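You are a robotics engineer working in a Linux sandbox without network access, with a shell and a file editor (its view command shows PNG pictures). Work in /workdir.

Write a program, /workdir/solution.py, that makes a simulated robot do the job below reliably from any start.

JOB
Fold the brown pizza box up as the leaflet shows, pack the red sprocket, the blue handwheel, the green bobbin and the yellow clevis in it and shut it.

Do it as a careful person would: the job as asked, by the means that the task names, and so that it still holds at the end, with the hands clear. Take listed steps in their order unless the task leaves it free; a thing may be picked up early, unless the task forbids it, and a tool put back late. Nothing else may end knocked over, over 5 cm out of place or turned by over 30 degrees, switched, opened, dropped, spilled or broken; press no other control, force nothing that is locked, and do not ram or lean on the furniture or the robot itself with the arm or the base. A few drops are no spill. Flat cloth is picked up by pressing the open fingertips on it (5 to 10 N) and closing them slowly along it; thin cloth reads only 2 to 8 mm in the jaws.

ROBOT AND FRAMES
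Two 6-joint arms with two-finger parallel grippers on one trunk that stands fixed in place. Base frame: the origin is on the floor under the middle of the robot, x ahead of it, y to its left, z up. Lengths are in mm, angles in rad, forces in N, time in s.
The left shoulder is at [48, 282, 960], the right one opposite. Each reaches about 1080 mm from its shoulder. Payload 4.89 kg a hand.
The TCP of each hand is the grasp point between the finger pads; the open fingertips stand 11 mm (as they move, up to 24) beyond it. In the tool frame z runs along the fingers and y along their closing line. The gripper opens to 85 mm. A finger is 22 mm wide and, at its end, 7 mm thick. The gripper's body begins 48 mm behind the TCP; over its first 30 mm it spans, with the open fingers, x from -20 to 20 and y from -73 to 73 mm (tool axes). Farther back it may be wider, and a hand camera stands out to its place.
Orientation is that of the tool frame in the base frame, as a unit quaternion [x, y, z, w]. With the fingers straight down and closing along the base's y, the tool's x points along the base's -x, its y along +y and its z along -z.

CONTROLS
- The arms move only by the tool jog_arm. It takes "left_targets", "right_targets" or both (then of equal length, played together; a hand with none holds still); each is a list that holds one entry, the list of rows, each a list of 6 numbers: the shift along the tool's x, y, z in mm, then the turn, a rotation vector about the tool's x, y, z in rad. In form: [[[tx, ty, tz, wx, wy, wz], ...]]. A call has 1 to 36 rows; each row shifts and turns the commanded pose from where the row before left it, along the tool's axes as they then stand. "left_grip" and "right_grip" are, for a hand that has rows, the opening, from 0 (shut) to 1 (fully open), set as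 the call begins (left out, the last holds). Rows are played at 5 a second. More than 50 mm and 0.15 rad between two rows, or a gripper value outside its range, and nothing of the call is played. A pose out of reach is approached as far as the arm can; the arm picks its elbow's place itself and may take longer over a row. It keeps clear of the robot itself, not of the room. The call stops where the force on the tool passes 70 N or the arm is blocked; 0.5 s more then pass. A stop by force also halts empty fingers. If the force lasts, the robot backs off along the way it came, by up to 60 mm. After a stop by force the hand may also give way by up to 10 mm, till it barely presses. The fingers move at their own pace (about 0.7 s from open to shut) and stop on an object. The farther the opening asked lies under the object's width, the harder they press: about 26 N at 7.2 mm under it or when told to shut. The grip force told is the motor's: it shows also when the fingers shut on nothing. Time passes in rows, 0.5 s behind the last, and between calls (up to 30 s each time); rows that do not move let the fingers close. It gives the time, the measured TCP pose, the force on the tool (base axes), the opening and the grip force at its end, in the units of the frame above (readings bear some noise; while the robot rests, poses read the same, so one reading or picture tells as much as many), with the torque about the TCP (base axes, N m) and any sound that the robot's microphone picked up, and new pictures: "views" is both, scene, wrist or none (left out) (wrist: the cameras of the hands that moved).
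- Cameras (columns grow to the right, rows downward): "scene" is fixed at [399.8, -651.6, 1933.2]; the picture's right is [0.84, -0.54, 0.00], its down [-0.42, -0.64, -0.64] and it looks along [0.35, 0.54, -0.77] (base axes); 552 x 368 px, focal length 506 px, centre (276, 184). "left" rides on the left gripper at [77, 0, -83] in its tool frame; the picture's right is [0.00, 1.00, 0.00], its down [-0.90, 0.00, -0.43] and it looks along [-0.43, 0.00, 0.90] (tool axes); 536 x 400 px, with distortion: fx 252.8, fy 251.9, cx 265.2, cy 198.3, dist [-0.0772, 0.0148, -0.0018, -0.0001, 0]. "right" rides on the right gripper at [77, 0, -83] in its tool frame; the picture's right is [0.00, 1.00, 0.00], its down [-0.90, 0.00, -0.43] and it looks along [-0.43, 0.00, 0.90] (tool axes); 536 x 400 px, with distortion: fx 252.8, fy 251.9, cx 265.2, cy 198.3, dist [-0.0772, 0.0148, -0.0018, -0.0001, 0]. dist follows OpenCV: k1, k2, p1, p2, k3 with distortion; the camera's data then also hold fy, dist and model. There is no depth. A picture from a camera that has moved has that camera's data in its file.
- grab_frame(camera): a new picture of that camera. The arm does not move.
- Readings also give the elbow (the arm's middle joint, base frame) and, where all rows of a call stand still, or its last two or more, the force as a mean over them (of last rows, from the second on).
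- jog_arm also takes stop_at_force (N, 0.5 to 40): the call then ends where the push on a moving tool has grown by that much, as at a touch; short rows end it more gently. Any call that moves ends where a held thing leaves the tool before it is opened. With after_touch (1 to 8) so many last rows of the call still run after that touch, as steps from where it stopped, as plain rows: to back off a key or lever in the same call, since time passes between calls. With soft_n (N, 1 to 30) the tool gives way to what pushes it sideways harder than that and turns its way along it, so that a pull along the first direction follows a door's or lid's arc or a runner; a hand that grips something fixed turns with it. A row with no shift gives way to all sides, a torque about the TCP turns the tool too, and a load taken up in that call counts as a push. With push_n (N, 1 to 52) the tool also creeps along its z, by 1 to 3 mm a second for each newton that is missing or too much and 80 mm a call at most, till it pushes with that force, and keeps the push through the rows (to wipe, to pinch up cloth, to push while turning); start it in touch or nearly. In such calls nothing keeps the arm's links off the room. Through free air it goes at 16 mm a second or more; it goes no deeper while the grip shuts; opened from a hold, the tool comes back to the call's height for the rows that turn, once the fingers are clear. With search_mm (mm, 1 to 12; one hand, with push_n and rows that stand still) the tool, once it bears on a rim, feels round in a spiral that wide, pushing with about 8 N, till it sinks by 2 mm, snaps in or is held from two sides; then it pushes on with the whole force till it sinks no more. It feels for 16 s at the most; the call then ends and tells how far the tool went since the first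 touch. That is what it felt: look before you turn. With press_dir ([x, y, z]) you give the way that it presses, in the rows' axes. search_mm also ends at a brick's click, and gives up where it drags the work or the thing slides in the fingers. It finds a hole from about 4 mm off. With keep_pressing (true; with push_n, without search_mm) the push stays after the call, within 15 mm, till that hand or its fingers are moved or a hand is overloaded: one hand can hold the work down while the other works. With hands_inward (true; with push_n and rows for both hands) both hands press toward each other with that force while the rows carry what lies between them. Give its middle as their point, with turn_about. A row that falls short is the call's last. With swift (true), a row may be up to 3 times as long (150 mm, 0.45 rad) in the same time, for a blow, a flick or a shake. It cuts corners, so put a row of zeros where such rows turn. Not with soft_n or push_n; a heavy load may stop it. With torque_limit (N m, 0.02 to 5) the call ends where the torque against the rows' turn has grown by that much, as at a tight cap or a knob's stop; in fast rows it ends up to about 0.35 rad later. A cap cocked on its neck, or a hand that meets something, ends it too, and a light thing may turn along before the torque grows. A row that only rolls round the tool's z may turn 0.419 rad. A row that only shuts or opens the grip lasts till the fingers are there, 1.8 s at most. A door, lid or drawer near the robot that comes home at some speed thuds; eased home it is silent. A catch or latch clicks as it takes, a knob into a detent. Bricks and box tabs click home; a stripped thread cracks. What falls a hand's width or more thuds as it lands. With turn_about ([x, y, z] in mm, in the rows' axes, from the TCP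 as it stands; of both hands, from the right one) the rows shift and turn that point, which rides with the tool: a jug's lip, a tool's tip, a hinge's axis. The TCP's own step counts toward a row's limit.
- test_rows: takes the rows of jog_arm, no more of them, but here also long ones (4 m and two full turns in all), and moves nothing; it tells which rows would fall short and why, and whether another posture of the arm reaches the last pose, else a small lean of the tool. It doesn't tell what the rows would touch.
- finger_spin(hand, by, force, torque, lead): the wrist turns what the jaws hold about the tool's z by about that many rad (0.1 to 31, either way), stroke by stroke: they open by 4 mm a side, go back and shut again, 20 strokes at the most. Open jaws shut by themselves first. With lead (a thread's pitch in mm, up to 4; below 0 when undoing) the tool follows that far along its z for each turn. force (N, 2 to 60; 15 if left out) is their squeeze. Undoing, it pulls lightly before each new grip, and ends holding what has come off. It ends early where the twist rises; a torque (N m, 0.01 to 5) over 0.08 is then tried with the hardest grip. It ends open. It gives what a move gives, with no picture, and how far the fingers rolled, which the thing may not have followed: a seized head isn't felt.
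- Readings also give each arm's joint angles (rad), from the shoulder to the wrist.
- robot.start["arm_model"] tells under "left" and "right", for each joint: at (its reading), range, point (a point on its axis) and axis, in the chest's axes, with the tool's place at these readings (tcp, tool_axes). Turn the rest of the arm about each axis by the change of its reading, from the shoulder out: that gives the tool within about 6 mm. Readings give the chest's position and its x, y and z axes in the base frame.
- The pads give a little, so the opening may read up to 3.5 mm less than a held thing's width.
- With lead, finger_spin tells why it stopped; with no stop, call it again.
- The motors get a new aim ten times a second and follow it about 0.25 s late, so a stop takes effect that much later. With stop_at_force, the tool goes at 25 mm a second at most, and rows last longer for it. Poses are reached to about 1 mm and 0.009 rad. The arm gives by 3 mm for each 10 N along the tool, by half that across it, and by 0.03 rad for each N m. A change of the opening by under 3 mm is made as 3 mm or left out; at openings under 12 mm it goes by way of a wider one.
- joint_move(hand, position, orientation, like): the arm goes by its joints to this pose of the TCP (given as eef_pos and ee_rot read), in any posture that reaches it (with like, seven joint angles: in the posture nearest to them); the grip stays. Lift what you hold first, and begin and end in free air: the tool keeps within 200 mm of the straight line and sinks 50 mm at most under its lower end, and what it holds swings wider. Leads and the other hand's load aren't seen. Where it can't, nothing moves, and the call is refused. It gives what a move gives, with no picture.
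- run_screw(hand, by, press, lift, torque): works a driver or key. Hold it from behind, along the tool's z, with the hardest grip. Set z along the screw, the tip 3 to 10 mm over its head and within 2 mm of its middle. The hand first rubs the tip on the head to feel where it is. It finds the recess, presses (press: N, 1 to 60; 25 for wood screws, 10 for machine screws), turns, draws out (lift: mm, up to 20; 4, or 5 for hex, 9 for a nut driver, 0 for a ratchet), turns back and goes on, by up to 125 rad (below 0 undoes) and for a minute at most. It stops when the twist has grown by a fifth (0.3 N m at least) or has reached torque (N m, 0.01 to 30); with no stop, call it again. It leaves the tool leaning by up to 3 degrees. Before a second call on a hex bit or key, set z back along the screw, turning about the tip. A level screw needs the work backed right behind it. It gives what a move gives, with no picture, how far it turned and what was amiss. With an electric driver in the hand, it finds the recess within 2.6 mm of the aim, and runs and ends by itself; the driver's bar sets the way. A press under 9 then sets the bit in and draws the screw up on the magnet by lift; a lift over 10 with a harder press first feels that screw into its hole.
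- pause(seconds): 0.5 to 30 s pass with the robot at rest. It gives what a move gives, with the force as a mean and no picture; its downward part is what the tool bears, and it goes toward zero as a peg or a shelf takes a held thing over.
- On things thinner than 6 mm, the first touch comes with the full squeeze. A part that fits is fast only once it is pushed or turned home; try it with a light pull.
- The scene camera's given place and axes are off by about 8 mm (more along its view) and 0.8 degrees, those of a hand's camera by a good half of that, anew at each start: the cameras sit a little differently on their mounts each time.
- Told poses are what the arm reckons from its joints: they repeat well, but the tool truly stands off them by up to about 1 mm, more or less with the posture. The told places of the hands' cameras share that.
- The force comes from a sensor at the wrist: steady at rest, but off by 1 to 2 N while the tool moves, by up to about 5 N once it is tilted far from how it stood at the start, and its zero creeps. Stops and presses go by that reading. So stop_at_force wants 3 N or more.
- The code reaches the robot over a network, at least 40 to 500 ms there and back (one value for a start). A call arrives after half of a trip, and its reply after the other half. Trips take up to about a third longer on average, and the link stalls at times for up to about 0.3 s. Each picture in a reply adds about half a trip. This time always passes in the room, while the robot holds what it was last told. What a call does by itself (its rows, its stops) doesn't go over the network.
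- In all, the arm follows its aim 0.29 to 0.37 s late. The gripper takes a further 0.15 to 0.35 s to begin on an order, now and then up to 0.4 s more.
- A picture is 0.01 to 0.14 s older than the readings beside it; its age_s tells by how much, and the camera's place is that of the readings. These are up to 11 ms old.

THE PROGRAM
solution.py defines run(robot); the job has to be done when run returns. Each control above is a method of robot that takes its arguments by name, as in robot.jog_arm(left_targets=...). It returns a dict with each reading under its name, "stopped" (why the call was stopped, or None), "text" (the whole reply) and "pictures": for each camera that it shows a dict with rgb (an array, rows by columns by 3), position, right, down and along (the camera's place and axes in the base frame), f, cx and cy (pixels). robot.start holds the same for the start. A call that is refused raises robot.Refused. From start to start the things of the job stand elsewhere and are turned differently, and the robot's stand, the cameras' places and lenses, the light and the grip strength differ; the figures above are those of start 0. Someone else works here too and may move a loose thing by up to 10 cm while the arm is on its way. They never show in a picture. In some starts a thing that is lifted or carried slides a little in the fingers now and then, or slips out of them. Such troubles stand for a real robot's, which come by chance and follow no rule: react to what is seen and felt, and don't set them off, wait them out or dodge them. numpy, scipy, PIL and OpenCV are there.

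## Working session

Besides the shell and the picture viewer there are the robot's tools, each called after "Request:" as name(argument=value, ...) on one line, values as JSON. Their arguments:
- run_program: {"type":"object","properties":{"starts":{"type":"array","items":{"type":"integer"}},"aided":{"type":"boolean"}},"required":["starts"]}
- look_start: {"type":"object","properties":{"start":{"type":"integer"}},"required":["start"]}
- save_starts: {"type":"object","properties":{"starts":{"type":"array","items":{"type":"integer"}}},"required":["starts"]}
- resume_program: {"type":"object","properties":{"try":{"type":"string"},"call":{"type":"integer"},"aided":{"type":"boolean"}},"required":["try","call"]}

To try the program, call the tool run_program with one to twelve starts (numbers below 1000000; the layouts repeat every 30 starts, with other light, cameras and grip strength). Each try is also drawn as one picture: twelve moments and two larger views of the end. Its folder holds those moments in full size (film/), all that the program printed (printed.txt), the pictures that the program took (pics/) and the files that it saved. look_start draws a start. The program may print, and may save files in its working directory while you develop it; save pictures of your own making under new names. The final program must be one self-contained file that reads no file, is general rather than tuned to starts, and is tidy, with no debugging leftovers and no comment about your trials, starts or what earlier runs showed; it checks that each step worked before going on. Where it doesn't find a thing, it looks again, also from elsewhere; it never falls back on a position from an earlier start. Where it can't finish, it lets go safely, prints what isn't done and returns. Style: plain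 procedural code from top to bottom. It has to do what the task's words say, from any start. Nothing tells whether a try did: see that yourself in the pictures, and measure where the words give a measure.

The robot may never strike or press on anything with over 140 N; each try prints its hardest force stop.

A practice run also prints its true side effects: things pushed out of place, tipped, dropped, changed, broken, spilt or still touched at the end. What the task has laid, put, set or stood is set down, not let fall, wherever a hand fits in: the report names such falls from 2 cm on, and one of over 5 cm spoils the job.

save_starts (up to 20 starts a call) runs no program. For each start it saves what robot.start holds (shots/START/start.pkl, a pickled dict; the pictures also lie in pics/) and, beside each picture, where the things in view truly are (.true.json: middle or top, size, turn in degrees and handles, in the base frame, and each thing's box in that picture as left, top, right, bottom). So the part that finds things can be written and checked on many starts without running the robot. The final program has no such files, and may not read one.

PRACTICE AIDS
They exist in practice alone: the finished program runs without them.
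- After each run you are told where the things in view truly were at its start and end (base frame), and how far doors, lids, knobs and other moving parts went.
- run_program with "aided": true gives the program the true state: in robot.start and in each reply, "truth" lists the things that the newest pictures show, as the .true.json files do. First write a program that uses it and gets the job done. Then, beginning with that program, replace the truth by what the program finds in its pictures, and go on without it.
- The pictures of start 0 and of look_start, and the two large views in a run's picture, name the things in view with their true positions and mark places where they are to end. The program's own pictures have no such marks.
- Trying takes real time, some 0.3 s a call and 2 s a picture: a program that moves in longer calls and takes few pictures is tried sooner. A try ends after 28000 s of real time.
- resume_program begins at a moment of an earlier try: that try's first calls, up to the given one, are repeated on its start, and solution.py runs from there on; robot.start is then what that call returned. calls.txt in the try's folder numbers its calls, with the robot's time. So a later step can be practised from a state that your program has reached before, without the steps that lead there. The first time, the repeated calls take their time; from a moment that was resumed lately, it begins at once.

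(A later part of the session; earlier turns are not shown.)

Request:
resume_program(try="023_start0", call=170, aided=true)

```text
start 0: the program ran to its end; ended at 518 s after 63 calls; force stops 0; side effects: none; picture: runs/024_start0/film.png
truly, at the start (base frame, mm): brown pizza box middle [828.0, 106.0, 741.0], turned 21.0 degrees; red sprocket middle [967.0, -289.0, 750.0], turned 73.0 degrees; brown pizza box inside top [828.0, 107.0, 743.0], turned 21.0 degrees; blue handwheel middle [742.0, -170.0, 751.0], turned 142.0 degrees; green bobbin middle [941.0, -170.0, 752.0], turned -124.0 degrees; yellow clevis middle [814.0, -189.0, 750.0], turned 65.0 degrees; brown pizza box left back ear middle [677.0, 177.0, 741.0], turned to 0.0 degrees (shut 90.0, open 0.0); brown pizza box left lid wing middle [643.0, 292.0, 741.0], turned to 0.0 degrees (shut 90.0, open 0.0); brown pizza box back wall middle [785.0, 219.0, 741.0], turned to -0.0 degrees (shut 90.0, open 0.0); brown pizza box lid middle [743.0, 327.0, 741.0], turned to 0.0 degrees (shut 90.0, open 0.0); brown pizza box left side middle [720.0, 64.0, 741.0], turned to 0.0 degrees (shut 90.0, open 0.0); brown pizza box lid flap middle [703.0, 431.0, 741.0], turned to 0.0 degrees (shut 90.0, open 0.0); brown pizza box right lid wing middle [841.0, 368.0, 741.0], turned to 0.0 degrees (shut 90.0, open 0.0); brown pizza box right back ear middle [893.0, 260.0, 741.0], turned to 0.0 degrees (shut 90.0, open 0.0); brown pizza box right side middle [937.0, 147.0, 741.0], turned to 0.0 degrees (shut 90.0, open 0.0); brown pizza box left front ear middle [764.0, -50.0, 741.0], turned to -0.0 degrees (shut 90.0, open 0.0)
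truly, at the end (base frame, mm): brown pizza box middle [741.0, 177.0, 741.0], turned 91.0 degrees; red sprocket middle [967.0, -289.0, 750.0], turned 73.0 degrees; brown pizza box inside top [739.0, 177.0, 743.0], turned 91.0 degrees; blue handwheel middle [742.0, -170.0, 751.0], turned 142.0 degrees; green bobbin middle [941.0, -170.0, 752.0], turned -124.0 degrees; yellow clevis middle [814.0, -189.0, 750.0], turned 65.0 degrees; brown pizza box right lid wing middle [517.0, 267.0, 810.0], turned to 68.6 degrees (shut 90.0, open 0.0); brown pizza box right side middle [739.0, 269.0, 766.0], turned to 88.8 degrees (shut 90.0, open 0.0); brown pizza box right back ear middle [644.0, 240.0, 767.0], turned to 84.4 degrees (shut 90.0, open 0.0); brown pizza box lid middle [514.0, 173.0, 792.0], turned to 14.6 degrees (shut 90.0, open 0.0); brown pizza box right front ear middle [833.0, 241.0, 767.0], turned to 89.6 degrees (shut 90.0, open 0.0); brown pizza box back wall middle [620.0, 175.0, 747.0], turned to 11.7 degrees (shut 90.0, open 0.0); brown pizza box lid flap middle [414.0, 171.0, 841.0], turned to -0.0 degrees (shut 90.0, open 0.0)
truly, parts that move: brown pizza box left back ear turns from 90 (shut) to 0 (open) degrees: 0 at the start, 0 to 89.4 on the way, 83.6 at the end; brown pizza box left lid wing turns from 90 (shut) to 0 (open) degrees: 0 at the start, -0.2 to 117.9 on the way, 68.5 at the end; brown pizza box back wall turns from 90 (shut) to 0 (open) degrees: -0 at the start, -3.1 to 87.6 on the way, 11.7 at the end; brown pizza box lid turns from 90 (shut) to 0 (open) degrees: 0 at the start, -2.2 to 47.5 on the way, 14.6 at the end; brown pizza box left side turns from 90 (shut) to 0 (open) degrees: 0 at the start, 0 to 88.8 on the way, 88.7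 at the end; brown pizza box lid flap turns from 90 (shut) to 0 (open) degrees: 0 at the start, 0 to 0 on the way, -0 at the end; brown pizza box right lid wing turns from 90 (shut) to 0 (open) degrees: 0 at the start, -0.3 to 118.1 on the way, 68.6 at the end; brown pizza box right back ear turns from 90 (shut) to 0 (open) degrees: 0 at the start, 0 to 89.4 on the way, 84.4 at the end
, 'rfe': 89.6, 'ls': 88.7, 'rs': 88.8, 'lbe': 84.9, 'bw': 42.2} [738.0, 177.0, 741.0] 91.0 0 
twisted l tip [ 77.9 189.  132.6] F [ 2.7  0.2 -0.9] w 3.3
   {'wt': 81.9, 'iw': 97.2, 'fw': 89.5, 'rfe': 89.6, 'ls': 88.7, 'rs': 88.8, 'lbe': 85.2, 'l': 6.7, 'rlw': 117.8} [738.0, 177.0, 741.0] 91.0 0 
back l tip [ 92.1 199.  126.2] F [-3.  -0.3 -1. ] w 2.9
   {'wt': 81.9, 'iw': 97.2, 'fw': 89.5, 'rfe': 89.6, 'ls': 88.7, 'rs': 88.8, 'lbe': 85.3, 'rlw': 70.0} [739.0, 177.0, 741.0] 91.0 0 
  wing {'wt': 81.9, 'iw': 97.2, 'fw': 89.5, 'rfe': 89.6, 'ls': 88.7, 'rs': 88.8, 'lbe': 83.6, 'rbe': 84.4, 'bw': 33.5, 'rlw': 68.6} [739.0, 177.0, 741.0] 91.0 0 
pinched r tip [-105.1  214.9  110. ] F [-0.4 -0.5 -1.9] w 2.9
   {'wt': 81.8, 'iw': 97.2, 'fw': 89.5, 'rfe': 89.6, 'ls': 88.7, 'rs': 88.8, 'rbe': 85.1, 'bw': 42.9} [739.0, 177.0, 741.0] 91.0 0 
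twisted r tip [-78.8 188.9 133.9] F [-5.4  0.4  1.9] w 3.3
   {'wt': 81.8, 'iw': 97.2, 'fw': 89.5, 'rfe': 89.6, 'ls': 88.7, 'rs': 88.8, 'rbe': 85.5, 'l': 5.2, 'llw': 117.8} [740.0, 177.0, 741.0] 91.0 0 
creased r tip [-92.  172.  127.5] F [1.1 6.  5.6] w 2.9
   {'wt': 81.8, 'iw': 97.2, 'fw': 89.5, 'rfe': 89.6, 'ls': 88.7, 'rs': 88.8, 'rbe': 84.4, 'l': 46.8, 'llw': 69.7} [740.0, 177.0, 741.0] 91.0 0 
back r tip [-92.4 164.7 142.3] F [0.4 4.1 0.8] w 2.9
   {'wt': 81.8, 'iw': 97.2, 'fw': 89.5, 'rfe': 89.6, 'ls': 88.7, 'rs': 88.8, 'rbe': 84.7, 'l': 25.6, 'llw': 69.5} [740.0, 177.0, 741.0] 91.0 0 
  wing {'wt': 81.8, 'iw': 97.3, 'fw': 89.5, 'rfe': 89.6, 'ls': 88.7, 'rs': 88.8, 'lbe': 83.6, 'rbe': 84.4, 'bw': 31.7, 'llw': 68.5} [740.0, 177.0, 741.0] 91.0 0 
pinched r tip [-18.7 216.2 216.7] F [-0.6 -0.5 -0.7] w 0.0
   {'wt': 81.8, 'iw': 97.3, 'fw': 89.5, 'rfe': 89.6, 'ls': 88.7, 'rs': 88.8, 'lbe': 83.6, 'rbe': 84.4, 'l': 21.1} [740.0, 177.0, 741.0] 91.0 0 
twisted r tip [-18.6 299.4  95.9] F [-0.1  1.3 -1.2] w 0.0
   {'wt': 81.8, 'iw': 97.3, 'fw': 89.5, 'rfe': 89.6, 'ls': 88.7, 'rs': 88.8, 'rbe': 84.4, 'l': 14.6, 'llw': 68.5} [740.0, 177.0, 741.0] 91.0 0 
back r tip [-19.3 230.8 194.2] F [-0.1  0.9 -1.7] w 0.0
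   {'wt': 81.8, 'iw': 97.3, 'fw': 89.5, 'rfe': 89.6, 'ls': 88.7, 'rs': 88.8, 'lbe': 83.6, 'rbe': 84.4, 'bw': 11.7, 'llw': 68.5} [741.0, 177.0, 741.0] 91.0 0 
  flap {'wt': 81.8, 'iw': 97.3, 'fw': 89.5, 'rfe': 89.6, 'ls': 88.7, 'rs': 88.8, 'lbe': 83.6, 'rbe': 84.4, 'bw': 11.7, 'llw': 68.5} [741.0, 177.0, 741.0] 91.0 0 
  parked {'rfe': 89.6, 'rs': 88.8, 'rbe': 84.4, 'bw': 11.7, 'l': 14.6, 'rlw': 68.6} [741.0, 177.0, 741.0] 91.0 0
```

```bash
cd /workdir; cat > dev/pr.sh <<'E'
#!/bin/bash
# compact print of the newest run, dropping the named angle keys
d=$(ls -d /workdir/runs/* | tail -1); python3 - "$d/printed.txt" "$@" <<'P'
import sys,re
for l in open(sys.argv[1]):
    for k in sys.argv[2:]: l=re.sub(r"'%s': -?[\d.]+,? ?"%k,'',l)
    print(l.replace("'",'').rstrip()[:200])
P
E
chmod +x dev/pr.sh; dev/pr.sh wt iw fw ls rs rfe lfe | head -14
```

```text
  start {lbe: 80.9, rbe: 84.2, bw: -2.9, l: -2.0} [738.0, 176.0, 742.0] 91.0 0
up l tip [106.5 106.2 120. ] F [-0.3  1.4 -0.2] w 0.0
  up {lbe: 89.4, rbe: 89.4, bw: 87.6, rlw: 4.8} [738.0, 177.0, 741.0] 91.0 0
  back up {lbe: 83.6, rbe: 84.4, bw: 34.6, rlw: 1.5} [738.0, 177.0, 741.0] 91.0 0
pinched l tip [104.4 215.5 108.6] F [ 1.2 -2.8  1.4] w 2.9
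   {lbe: 84.9, bw: 42.2} [738.0, 177.0, 741.0] 91.0 0
twisted l tip [ 77.9 189.  132.6] F [ 2.7  0.2 -0.9] w 3.3
   {lbe: 85.2, l: 6.7, rlw: 117.8} [738.0, 177.0, 741.0] 91.0 0
back l tip [ 92.1 199.  126.2] F [-3.  -0.3 -1. ] w 2.9
   {lbe: 85.3, rlw: 70.0} [739.0, 177.0, 741.0] 91.0 0
  wing {lbe: 83.6, rbe: 84.4, bw: 33.5, rlw: 68.6} [739.0, 177.0, 741.0] 91.0 0
pinched r tip [-105.1  214.9  110. ] F [-0.4 -0.5 -1.9] w 2.9
   {rbe: 85.1, bw: 42.9} [739.0, 177.0, 741.0] 91.0 0
twisted r tip [-78.8 188.9 133.9] F [-5.4  0.4  1.9] w 3.3
```

```bash
cd /workdir; ls dev runs; cat dev/lib1.py
```

```text
dev:
e1.py
e10.py
e11.py
e12.py
e13.py
e14.py
e15.py
e16.py
e17.py
e18.py
e2.py
e3.py
e4.py
e5.py
e6.py
e7.py
e8.py
e9.py
fake.py
geom.py
lib0.py
lib1.py
mk.sh
mont.py
ops1.py
ops2.py
ops3.py
ops4.py
pr.sh
rect.py
s.py
scan.py
survey.py

runs:
003_start0
004_start0
005_start0
006_start0
007_start0
008_start0
009_start16
010_start16
011_start16
012_start16
013_start13
014_start0
015_start0
016_start0
017_start0
018_start0
019_start0
020_start0
021_start0
022_start0
023_start0
024_start0
import numpy as np, cv2, pickle
from scipy.spatial.transform import Rotation as Rot
np.set_printoptions(precision=1,suppress=True,linewidth=200)
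S={}
HANDS=('left','right'); SIDE={'left':1,'right':-1}; OTHER={'left':'right','right':'left'}
DOWN=np.diag([-1.,1.,-1.]); UP=np.array([0,0,1.])
def unit(v):
    v=np.array(v,float); return v/np.linalg.norm(v)
def frame(z,x):
    z=unit(z); x=np.array(x,float); x=unit(x-z*(x@z)); return np.column_stack([x,np.cross(z,x),z])
def rot(axis,deg): return Rot.from_rotvec(unit(axis)*np.radians(deg)).as_matrix()
def sin(d): return np.sin(np.radians(d))
def cos(d): return np.cos(np.radians(d))
def tan(d): return np.tan(np.radians(d))
def init(robot):
    S['robot']=robot; S['truth']={}; note(robot.start); S['cmd']={h:pose(h) for h in HANDS}; S['z']=740.; S['fold']={}
def note(r):
    if 'left_eef_pos' in r: S['r']=r
    for t in (r.get('truth') or []): S['truth'][t['name'].replace('brown pizza box ','')]=t
    return r
def pose(h):
    r=S['r']; return np.array(r[h+'_eef_pos'],float),Rot.from_quat(r[h+'_ee_rot']).as_matrix()
def split(h,R):
    a=np.cross(-UP,R[:,2]); n=np.linalg.norm(a); t=a/max(n,1e-9)*np.arctan2(n,-R[2,2])
    M=Rot.from_rotvec(-t).as_matrix()@R@DOWN; cut=np.radians(155 if h=='left' else 215)
    return np.array([t[0],t[1],(np.arctan2(M[1,0],M[0,0])-cut)%(2*np.pi)+cut-2*np.pi])
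def join(a): return (Rot.from_rotvec([a[0],a[1],0])*Rot.from_rotvec([0,0,a[2]])).as_matrix()@DOWN
def stretch(h,P):
    p,R=P; w=p-242*R[:,2]-[60,420*SIDE[h],960]; a=np.cross(np.cross(UP,w),R[:,2])
    return np.linalg.norm(w+100*unit(a))
def between(h,R,Q):
    v=Rot.from_matrix(R.T@Q).as_rotvec()
    if np.linalg.norm(v)<.7: return (lambda u:R@Rot.from_rotvec(v*u).as_matrix()),np.linalg.norm(v)
    a=split(h,R); d=split(h,Q)-a
    return (lambda u:join(a+d*u)),np.hypot(d[0],d[1])+abs(d[2])
def move(step=40,turn=0.13,grip={},hold=0,**kw):
    ways={h:kw.pop(h) for h in HANDS if h in kw}
    ways={h:[S['cmd'][h]]+(w if isinstance(w,list) else [w]) for h,w in ways.items()}
    m=max(len(w) for w in ways.values()); n=np.ones(m-1,int)
    for h,w in ways.items():
        w+=[w[-1]]*(m-len(w))
        for i in range(m-1):
            n[i]=max(n[i],np.ceil(np.linalg.norm(w[i+1][0]-w[i][0])/step),np.ceil(between(h,w[i][1],w[i+1][1])[1]/turn))
    path={}; rows={}
    for h,w in ways.items():
        P=[w[0]]
        for i in range(m-1):
            f=between(h,w[i][1],w[i+1][1])[0]
            P+=[(w[i][0]+(w[i+1][0]-w[i][0])*u,f(u)) for u in np.arange(1,n[i]+1)/n[i]]
        P+=[P[-1]]*hold; path[h]=P
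        rows[h]=[[float(v) for v in np.r_[R.T@(q-p),Rot.from_matrix(R.T@Q).as_rotvec()]] for (p,R),(q,Q) in zip(P,P[1:])]
        s=max(stretch(h,x) for x in P)
        if s>805: print('  stretch',h,round(s))
    N=n.sum()+hold
    for i in range(0,N,36):
        a={h+'_targets':[r[i:i+36]] for h,r in rows.items()}
        for h,g in grip.items(): a[h+'_grip']=float(g)
        r=note(S['robot'].jog_arm(**a,**kw))
        heard(); short=[k for k in r if 'out of reach' in k]
        for k in short: print(k,r[k])
        if r['stopped']:
            if 'left the tool' in r['stopped'] and 'push_n' not in kw:
                k=i+int(r['stopped'].split('row ')[1].split()[0]); resync(*ways)
                return move(step=49,turn=.149,grip=grip,**{h:P[min(k,N):] for h,P in path.items()},**kw)
            if 'as much as was asked' not in r['stopped']: print('STOP',r['stopped'])
            break
        if short: break
    for h,w in ways.items():
        if r['stopped'] or short or 'push_n' in kw:
            p,R=pose(h); F=np.array(r[h+'_force'])
            S['cmd'][h]=(p-0.3*F*(np.linalg.norm(F)>2.5),R)
        else: S['cmd'][h]=w[-1]
    return r
def resync(*hs):
    for h in hs: S['cmd'][h]=pose(h)
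def setbox(x,y,yaw): S['B']=rot(UP,yaw); S['c']=np.array([x,y,S['z']]); S['yaw']=yaw
def tip(p,z,x,off=(0,0,24)):
    R=S['B']@frame(z,x); return S['c']+S['B']@np.array(p,float)-R@np.array(off,float),R
def wtip(p,z,x=(-1,0,0),off=(0,0,24)):
    R=frame(z,x); return np.array(p,float)-R@np.array(off,float),R
def where(h,off=(0,0,24)):
    p,R=pose(h); return S['B'].T@(p+R@np.array(off,float)-S['c'])
def force(h): return S['B'].T@np.array(S['r'][h+'_force'])
def shift(h,d):
    p,R=S['cmd'][h]; return p+S['B']@np.array(d,float),R
def pdir(h,d): return [float(v) for v in S['cmd'][h][1].T@S['B']@unit(d)]
def holddown(h,n=20):
    move(**{h:shift(h,[0,0,-40])},stop_at_force=4)
    move(**{h:S['cmd'][h]},hold=3,push_n=n,keep_pressing=True,press_dir=pdir(h,-UP))
def rise(*hs,by=60):
    move(**{h:shift(h,[0,0,by]) for h in hs},hold=1); resync(*hs)
def travel(height=130,grip={},**goal):
    ways={}
    for h,(q,Q) in goal.items():
        p,R=S['cmd'][h]; z=max(S['z']+height,min(p[2],q[2]))
        ways[h]=[(np.r_[p[:2],max(z,p[2])],R),(np.r_[q[:2],max(z,q[2])],Q),(q,Q)]
    move(**ways,grip=grip,step=45,turn=.145)
def park(h): return wtip([520,SIDE[h]*400,S['z']+230],-UP)
def leaning(h,p,least=0,x=(-1,0,0)):
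    d=unit(np.r_[np.array(p)[:2]-[60,420*SIDE[h]],0])
    for a in range(least,56,5):
        P=wtip(p,d*sin(a)-UP*cos(a),x)
        if stretch(h,P)<775: break
    return P[1]
# ---- dev helpers
def log(tag,h,off=(0,0,24)): print(tag,h[0],'tip',where(h,off),'F',force(h),'w',S['r'][h+'_grip_width'])
def see(tag='',cams=('scene',),save=None,quiet=False):
    seen=set()
    for c in cams:
        r=note(S['robot'].grab_frame(camera=c)); seen|={t['name'].replace('brown pizza box ','') for t in r['truth']}
        if save:
            p=r['pictures'][c]; pickle.dump((p,r['truth']),open(f'{save}_{c}.pkl','wb')); cv2.imwrite(f'{save}_{c}.png',p['rgb'][:,:,::-1])
    T=S['truth']; b=T['brown pizza box']
    if not quiet: print(' ',tag,{''.join(w[0] for w in k.split()):t['now'] for k,t in T.items() if k in seen and 'now' in t and abs(t['now'])>0.9},b['centre'],b['yaw'],b['tilt'],'' if 'brown pizza box' in seen else 'UNSEEN')
    return b
def locate(tag='',**kw):
    b=see(tag,**kw); setbox(b['centre'][0],b['centre'][1],b['yaw'])
def heard():
    r=S['r']; x={k:r[k] for k in r if 'left' not in k and 'right' not in k and k not in ('text','truth','pictures','time_s','stopped') and 'chest' not in k}
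    if x: print('   HEARD',x)
```

```bash
cd /workdir/dev; cat geom.py ops1.py ops2.py
```

```text
def blank():
    """The blank's panels: parent, a point on the crease, its axis and the flat outline (box frame)."""
    def both(half): return half+[(-x,y) for x,y in half[::-1]]
    P={'base':(None,None,None,both([(91.5,-96.5),(91.5,96.5)])),
       'front':('base',(0,-96.5),(-1,0),both([(91,-96.5),(91,-145.5)])),
       'top':('front',(0,-145.5),(-1,0),both([(88,-145.5),(88,-152.2)])),
       'inner':('top',(0,-152.2),(-1,0),both([(87,-152.2),(85,-200)])),
       'back':('base',(0,96.5),(1,0),both([(91,96.5),(91,145.6)])),
       'lid':('back',(0,145.6),(1,0),both([(86.8,145.6),(86.8,328.6)])),
       'flap':('lid',(0,328.6),(1,0),both([(81,328.6),(72,368.7)]))}
    for s,k in ((1,'+'),(-1,'-')):
        def put(name,parent,at,axis,pts): P[name+k]=(parent,(s*at[0],at[1]),axis,[(s*x,y) for x,y in pts])
        put('side','base',(91.5,0),(0,-s),[(91.5,-93.2),(140.6,-93.2),(140.6,93.2),(91.5,93.2)])
        put('front ear','side'+k,(0,-93.2),(-1,0),[(93.5,-93.2),(93.5,-151),(127,-151),(139,-139),(139,-93.2)])
        put('back ear','side'+k,(0,93.2),(1,0),[(93.5,93.2),(93.5,148),(127,148),(139,136),(139,93.2)])
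        put('wing','lid',(86.8,0),(0,-s),[(86.8,152),(105,160),(119,177),(125.3,197),(125.3,305),(86.8,321)])
    return P
BLANK=blank()
def folded(angles):
    """Rotation and shift of each panel (box frame) at these crease angles."""
    T={'base':(np.eye(3),np.zeros(3))}
    for k,(parent,at,axis,_) in BLANK.items():
        if parent:
            R,t=T[parent]; Q=rot(np.r_[axis,0],angles.get(k,0)); a=np.r_[at,1.5]; T[k]=(R@Q,R@(a-Q@a)+t)
    return T
def outlines(angles):
    return {k:np.c_[BLANK[k][3],np.full(len(BLANK[k][3]),1.5)]@R.T+t for k,(R,t) in folded(angles).items()}
def sign(s): return '+' if s>0 else '-'
def drag(h,goal):
    for i in range(3):
        d=np.r_[goal,S['z']]-S['c']
        if np.linalg.norm(d)<8: return
        a=S['c']+S['B']@[0,20,0]; Ra,Rb=leaning(h,a),leaning(h,a+d); R=Ra if Ra[2,2]>Rb[2,2] else Rb
        travel(height=60,**{h:(a+[0,0,25]-R@[0,0,24],R)},grip={h:0})
        move(**{h:shift(h,[0,0,-40])},stop_at_force=4)
        move(**{h:S['cmd'][h]},hold=2,push_n=14,press_dir=pdir(h,-UP))
        move(**{h:shift(h,S['B'].T@d*1.05)},step=8,push_n=14,press_dir=pdir(h,-UP))
        rise(h,by=40); locate('drag')
def swing(edge):
    turn=(90-S['yaw']+180)%360-180; sg=np.sign(turn); pusher='left' if sg>0 else 'right'; pin=OTHER[pusher]
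    R=leaning(pin,S['c'],15); c,y0=S['c'].copy(),S['yaw']
    def at(a,x,z): return wtip(c+rot(UP,y0+a)@[sg*x,255,z],-UP,rot(UP,(a-turn)*1.0)@[-1,0,0])
    travel(**{pin:(c+[0,0,25]-R@[0,0,24],R),pusher:at(0,150,20)},grip={pin:0,pusher:0})
    holddown(pin,8)
    move(**{pusher:shift(pusher,[0,0,-30])},stop_at_force=3)
    move(**{pusher:[at(a,132.3,0) for a in np.linspace(0,turn,int(abs(turn)/3)+1)]},step=20,push_n=3,press_dir=[0,0,1]); log('swung',pusher)
    move(**{pusher:shift(pusher,[0,0,0])},hold=1)
    p,R=S['cmd'][pusher]; move(**{pusher:[(p+[0,SIDE[pusher]*20,0],R),(p+[0,SIDE[pusher]*20,120],R)]})
    rise(pin); locate('swing')
def squeeze():
    O=(-11,0,20); z0={}
    def both(d,z): return {h:tip([SIDE[h]*d,0,z+z0.get(h,0)],-UP,[SIDE[h],0,0],O) for h in HANDS}
    def arc(pts,**kw):
        W=[both(*p) for p in pts]; move(**{h:[w[h] for w in W] for h in HANDS},**kw)
    travel(**both(150,12),grip={'left':.7,'right':.7})
    level={}
    for h in HANDS:
        move(**{h:shift(h,[0,0,-20])},stop_at_force=3,step=3); level[h]=where(h,O)[2]
        move(**{h:shift(h,[0,0,4])},hold=1); resync(h)
    z0.update(level)
    arc([(147,.2),(138,.2),(137,3),(131.5,3.5)]+[(91.5+49*cos(a)-pre,49*sin(a)*(1-a/170)) for a,pre in [(10,9),(18,8),(28,6),(38,4),(50,2),(60,2)]],step=1.5)
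    print('squeezed',*[f"{where(h,O)[::2]} F{force(h)[::2]}" for h in HANDS])
    move(**both(150,22),step=6,hold=1)
    rise(*HANDS,by=80); locate('squeezed'); S['fold'].update({'side+':22,'side-':22})
def hold_base(h,x,y,n=25,side=20,back=20):
    s=SIDE[h]
    travel(**{h:reaching(h,np.array([x,y,25]),[-s*tan(side),-tan(back),-1],[s,0,0],(0,0,24))},grip={h:0}); holddown(h,n)
def overfold(h,top=146):
    s=SIDE[h]; O=(-11,0,24); Y=-10
    def at(a):
        r=38; lean=np.clip(a-70,0,20); gap=1.5+22*max(0,sin(a-180+lean))
        return tip([s*(91.5+r*cos(a)+gap*sin(a)),Y,1.5+r*sin(a)-gap*cos(a)],[-s*sin(lean),0,-cos(lean)],[s,0,0],O)
    travel(**{h:tip([s*150,Y,5],-UP,[s,0,0],O)},grip={h:0})
    move(**{h:[tip([s*x,Y,z],-UP,[s,0,0],O) for x,z in [(137,6),(130,17),(120,27)]]+[at(a) for a in range(60,top,10)]+[at(top)]},step=6)
    S['robot'].pause(seconds=7); log('top',h,O); see()
    move(**{h:[at(a) for a in range(top,65,-15)]+[tip([s*118,Y,45],-UP,[s,0,0],O),tip([s*118,Y,100],-UP,[s,0,0],O)]},step=15)
    locate('overfold'); S['fold']['side'+sign(s)]=82
def reaching(h,p,z,x,off):
    """Pose with the given point of the tool at p (box frame), leaning toward the arm's base as far as reach demands."""
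    d=S['B'].T@unit(np.r_[(S['c']+S['B']@p)[:2]-[60,420*SIDE[h]],0])
    for a in range(0,50,2):
        P=tip(p,unit(z)+tan(a)*d,x,off)
        if stretch(h,P)<785: break
    return P
def ear(h,s,e,top=146):
    def at(a,z=10,r=44):
        d=np.array([-s*sin(a),e*cos(a),0]); n=np.array([s*cos(a),e*sin(a),0])
        return reaching(h,np.array([s*91.5,e*93.2,z])+r*d+1.5*n,-UP-tan(6)*n,e*n,(-11*e,0,24))
    travel(**{h:at(-32)},grip={h:0},height=90)
    move(**{h:[at(a) for a in range(-20,top,10)]+[at(top)]},step=8)
    S['robot'].pause(seconds=5); log('ear',h,(-11*e,0,24)); see()
    move(**{h:[at(a) for a in range(top,60,-10)]+[at(62),at(62,80)]},step=15); locate('ear'); S['fold'][('front ear','back ear')[e>0]+sign(s)]=85
def nudge():
    O=(-11,0,20)
    def both(d,z): return {h:tip([SIDE[h]*d,20,z],-UP,[SIDE[h],0,0],O) for h in HANDS}
    travel(**both(130,30),grip={'left':.4,'right':.4})
    move(**both(92,30),step=6,hold=8); move(**both(115,30),step=6); rise(*HANDS,by=80); locate('nudged')
```

```bash
cd /workdir/dev; cat ops3.py ops4.py; for e in e11 e14 e15 e16 e18; do echo "#### $e"; cat $e.py; done
```

```text
def prop(h,x,y,n=25,side=15,back=25):
    s=SIDE[h]
    travel(**{h:reaching(h,np.array([x,y,25]),[-s*tan(side),-tan(back),-1],[0,1,0],(0,0,24))},grip={h:0}); holddown(h,n)
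def front_up():
    L=55; z=[-sin(L),0,-cos(L)]; X=[-cos(L),0,sin(L)]; O=(11,0,24)
    def at(a,x=70,r=82,under=17):
        d=np.array([0,-cos(a),sin(a)]); n=np.array([0,sin(a),cos(a)])
        return reaching('left',np.array([x,-96.5,1.5])+r*d-n*(1.5+under*cos(a)**2+7*sin(a)),z,X,O)
    travel(right=tip([0,230,15],[tan(15),0,-1],[0,1,0]),left=reaching('left',np.array([115,-165,23]),z,X,O),grip={'left':0,'right':0})
    move(right=shift('right',[0,-3,-46]),step=4,hold=2); see('seesaw')
    move(left=shift('left',[-45,0,0]),step=8)
    move(right=shift('right',[0,3,46]),step=5); see('propped')
    prop('right',10,42,side=20,back=22); see('held')
    move(left=[at(a) for a in range(30,91,6)],step=8); log('up','left',O)
    S['robot'].pause(seconds=5); see('up')
    move(left=[at(a) for a in range(90,39,-10)]+[at(40,120),tip([150,-160,130],z,X,O)],step=15); locate('front up'); S['fold']['front']=52
def knee(a,b=8):
    return np.array([12,-96.5-49*cos(a)-6.7*cos(a+b),1.5+49*sin(a)+6.7*sin(a+b)])
def curl(h='left'):
    s=SIDE[h]
    def at(a,psi,r=17,dy=0):
        d=np.array([0,sin(psi),cos(psi)]); return tip(knee(a)+r*d+[0,dy,0],-d,[s,0,0])
    def wide(y): return reaching(h,np.array([12,y,66]),-UP,[s,0,0],(0,s*42.5,11))
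    travel(**{h:wide(-178)},grip={h:1},height=140)
    move(**{h:at(90,0,dy=0)},step=8); see('around')
    move(**{h:at(90,0)},grip={h:0},hold=4); log('pinched',h); see()
    move(**{h:[at(80,3),at(70,7),at(60,15),at(54,25),at(52,38),at(52,52)]},step=4,turn=.08); log('curled',h); see()
    S['robot'].pause(seconds=5)
    move(**{h:[at(52,30),at(54,10)]},step=6); see('back')
    move(**{h:at(54,10)},grip={h:45/85},hold=3); move(**{h:at(54,10,r=75)}); locate('curl'); S['fold']['inner']=46
def roll(h='left'):
    s=SIDE[h]; w=45; O=(0,-s*w/2,22)
    def at(p,off=O): return reaching(h,np.array(p,float),-UP,[s,0,0],off)
    def arc(psi,r=34): 
        d=np.array([0,sin(psi),cos(psi)]); n=np.array([0,-cos(psi),sin(psi)]); k=7*(psi<90)
        return at(knee(86)+(r+k)*d+1.5*n-[0,k,0])
    move(**{h:[at([12,-150,115]),at([12,-150,80])]},grip={h:w/85},step=15); see('outside')
    move(**{h:[at([12,-110,82]),at([12,-85,82]),arc(65)]},step=6); log('65',h,O); see()
    move(**{h:[arc(a) for a in (75,85,95,105,115,124)]},step=4); log('124',h,O); see()
    def jaws(g,z,y): return at([12,y,z],(0,s*max(g,10)/2,23))
    for g,z,y in ((33,33,-103),(24,25,-100),(19,20,-99)):
        move(**{h:jaws(g,z,y)},grip={h:g/85},step=2,hold=1); log('pinch',h,(0,s*g/2,23)); see()
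    rise('right',by=70)
    travel(right=reaching('right',np.array([-45,-92,72]),[tan(30),-tan(5),-1],[0,1,0],(0,0,24)),height=80)
    move(right=shift('right',[0,0,-20]),stop_at_force=4)
    move(right=S['cmd']['right'],hold=8,push_n=28,press_dir=pdir('right',-UP),keep_pressing=True); log('press','right'); see()
    for g in (14,0):
        move(**{h:jaws(g,20,-98.5)},grip={h:g/85},hold=5); log('pinch',h); see()
    move(**{h:S['cmd'][h]},grip={h:30/85},hold=3); rise('right',h,by=80)
    S['fold'].update({'front':90,'top':85,'inner':95,'side+':89,'side-':89,'front ear+':90,'front ear-':90}); locate('rolled')
def on_panel(panel,at,out,cam,angles,away=0):
    """Pose of a hand that pinches a panel at this point of the flat blank, coming from the direction out."""
    R,t=folded(angles)[panel]; out=unit(np.r_[out,0])
    return tip(R@(np.r_[at,1.5]+away*out)+t,-R@out,R@np.r_[cam,0])
def blend(f,keys,deg=7):
    W=[]
    for a,b in zip(keys,keys[1:]):
        a,b=np.array(a,float),np.array(b,float); n=int(np.ceil(max(np.abs(b-a).max(),abs((b-a).sum()))/deg))
        W+=[f(*(a+(b-a)*u)) for u in np.arange(1,n+1)/n]
    return W
def back_up(h='left'):
    s=SIDE[h]; L=48; z=[-s*sin(L),0,-cos(L)]; X=[-s*cos(L),0,sin(L)]; O=(11,0,24)
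    def at(a,x=107,r=118,more=0):
        d=np.array([0,cos(a),sin(a)]); n=np.array([0,-sin(a),cos(a)])
        return tip(np.array([s*x,96.5,1.5])+r*d-n*(1.5+more+17*cos(a)**2+7*sin(a)),z,X,O)
    travel(**{h:at(-4,150,more=10)},grip={h:0})
    move(**{h:[at(-4,more=10)]+[at(a) for a in range(0,91,6)]},step=12); log('up',h,O)
    S['robot'].pause(seconds=4); see('up')
    move(**{h:[at(a) for a in range(90,29,-10)]+[at(28,160)]},step=20); locate('back up'); S['fold']['back']=42
def wing(h,crease=False):
    s=SIDE[h]; G=38; k='wing'+sign(s); b0=S['fold']['back']
    def at(b,l,w,away=0,y=255): return on_panel(k,(s*106,y),(s*cos(G),sin(G)),(-s,0),{'back':b,'lid':l,k:w},away)
    p,R=at(b0,0,0,-6); travel(**{h:(p+S['B']@[s*55,0,0],R)},grip={h:1},height=0)
    move(**{h:(p,R)},step=15); move(**{h:at(b0,0,0)},grip={h:.3},hold=2); move(**{h:S['cmd'][h]},grip={h:0},hold=3); log('pinched',h); see()
    move(**{h:blend(at,[(b0,0,0),(40,12,0),(40,12,118)])},step=25); log('twisted',h); see()
    S['robot'].pause(seconds=6)
    move(**{h:blend(at,[(40,12,118),(40,12,70)])},step=25); end=(b0,3,70)
    if crease:
        move(**{h:blend(at,[(40,12,70),(15,52,70)])},step=25); log('creased',h); see(); S['robot'].pause(seconds=4); end=(38,28,70)
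        move(**{h:blend(at,[(15,52,70),end])},step=25)
    else: move(**{h:blend(at,[(40,12,70),end])},step=25)
    log('back',h); see()
    move(**{h:S['cmd'][h]},grip={h:.3},hold=3); move(**{h:at(*end,80)},step=20); S['fold'].update({k:70,'back':end[0],'lid':end[1]}); locate('wing')
def flap(h):
    s=SIDE[h]; G=20; b0,l0=S['fold']['back'],S['fold']['lid']
    def at(b,l,f,away=0): return on_panel('flap',(s*20,345),(s*sin(G),cos(G)),(s,0),{'back':b,'lid':l,'flap':f},away)
    travel(**{h:at(b0,l0,0,60)},grip={h:1},height=340)
    move(**{h:at(b0,l0,0,-8)},step=15); move(**{h:at(b0,l0,0)},grip={h:.3},hold=2); move(**{h:S['cmd'][h]},grip={h:0},hold=3); log('pinched',h); see()
    move(**{h:blend(at,[(b0,l0,0),(8,16,122)],5)},step=25); log('twisted',h); see()
    S['robot'].pause(seconds=6)
    end=(30,26,72); move(**{h:blend(at,[(8,16,122),end],5)},step=25); log('back',h); see()
    move(**{h:S['cmd'][h]},grip={h:.3},hold=3); move(**{h:at(*end,70)},step=20); S['fold'].update(back=30,lid=26,flap=72); locate('flap')
#### e11
def run(robot):
    init(robot); locate('start'); edge=615
    drag('left',[edge+118,190])
    swing(edge)
    travel(left=park('left'),right=park('right')); locate('parked')
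#### e14
def run(robot):
    init(robot); locate('start')
    hold_base('right',-25,-30,side=25,back=10)
    overfold('left')
    ear('left',1,1); rise('right',by=90)
    travel(right=park('right'),left=park('left'))
    hold_base('left',25,-30,side=25,back=0)
    overfold('right')
    ear('right',-1,1); rise('left',by=90)
    travel(left=park('left'),right=park('right'))
    hold_base('right',-25,50,side=15,back=30)
    ear('left',1,-1)
    ear('left',-1,-1); rise('right',by=90)
    nudge()
    travel(left=park('left'),right=park('right')); locate('parked',save='ears')
#### e15
def run(robot):
    init(robot); locate('start'); S['fold']={k+s:a for s in '+-' for k,a in (('side',82),('front ear',85),('back ear',85))}
    front_up()
    roll()
    rise('right',by=90)
    travel(left=park('left'),right=park('right')); locate('parked')
#### e16
def run(robot):
    init(robot); locate('start'); S['fold']={k+s:a for s in '+-' for k,a in (('side',82),('front ear',85),('back ear',85))}; S['fold']['front']=52
    rise('right',by=90)
    hold_base('right',-34,10,side=33,back=8)
    curl()
    roll()
    rise('right',by=90)
    travel(left=park('left'),right=park('right')); locate('parked')
#### e18
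TRAY={'front':90,'top':85,'inner':95,'side+':89,'side-':89,'front ear+':90,'front ear-':90,'back ear+':84,'back ear-':84}
def run(robot):
    init(robot); locate('start'); S['fold']=dict(TRAY)
    travel(left=wtip([560,520,S['z']+250],-UP),height=200); hold_base('right',0,-25,side=25,back=0)
    back_up()
    wing('left')
    rise('right',by=90)
    travel(left=wtip([560,520,S['z']+300],-UP),right=wtip([650,-300,S['z']+200],-UP),height=200)
    hold_base('left',0,-28,side=25,back=0)
    wing('right',True)
    flap('right')
    rise('left',by=90)
    travel(right=park('right'),left=wtip([620,520,S['z']+230],-UP),height=250); locate('parked',save='lid')
```

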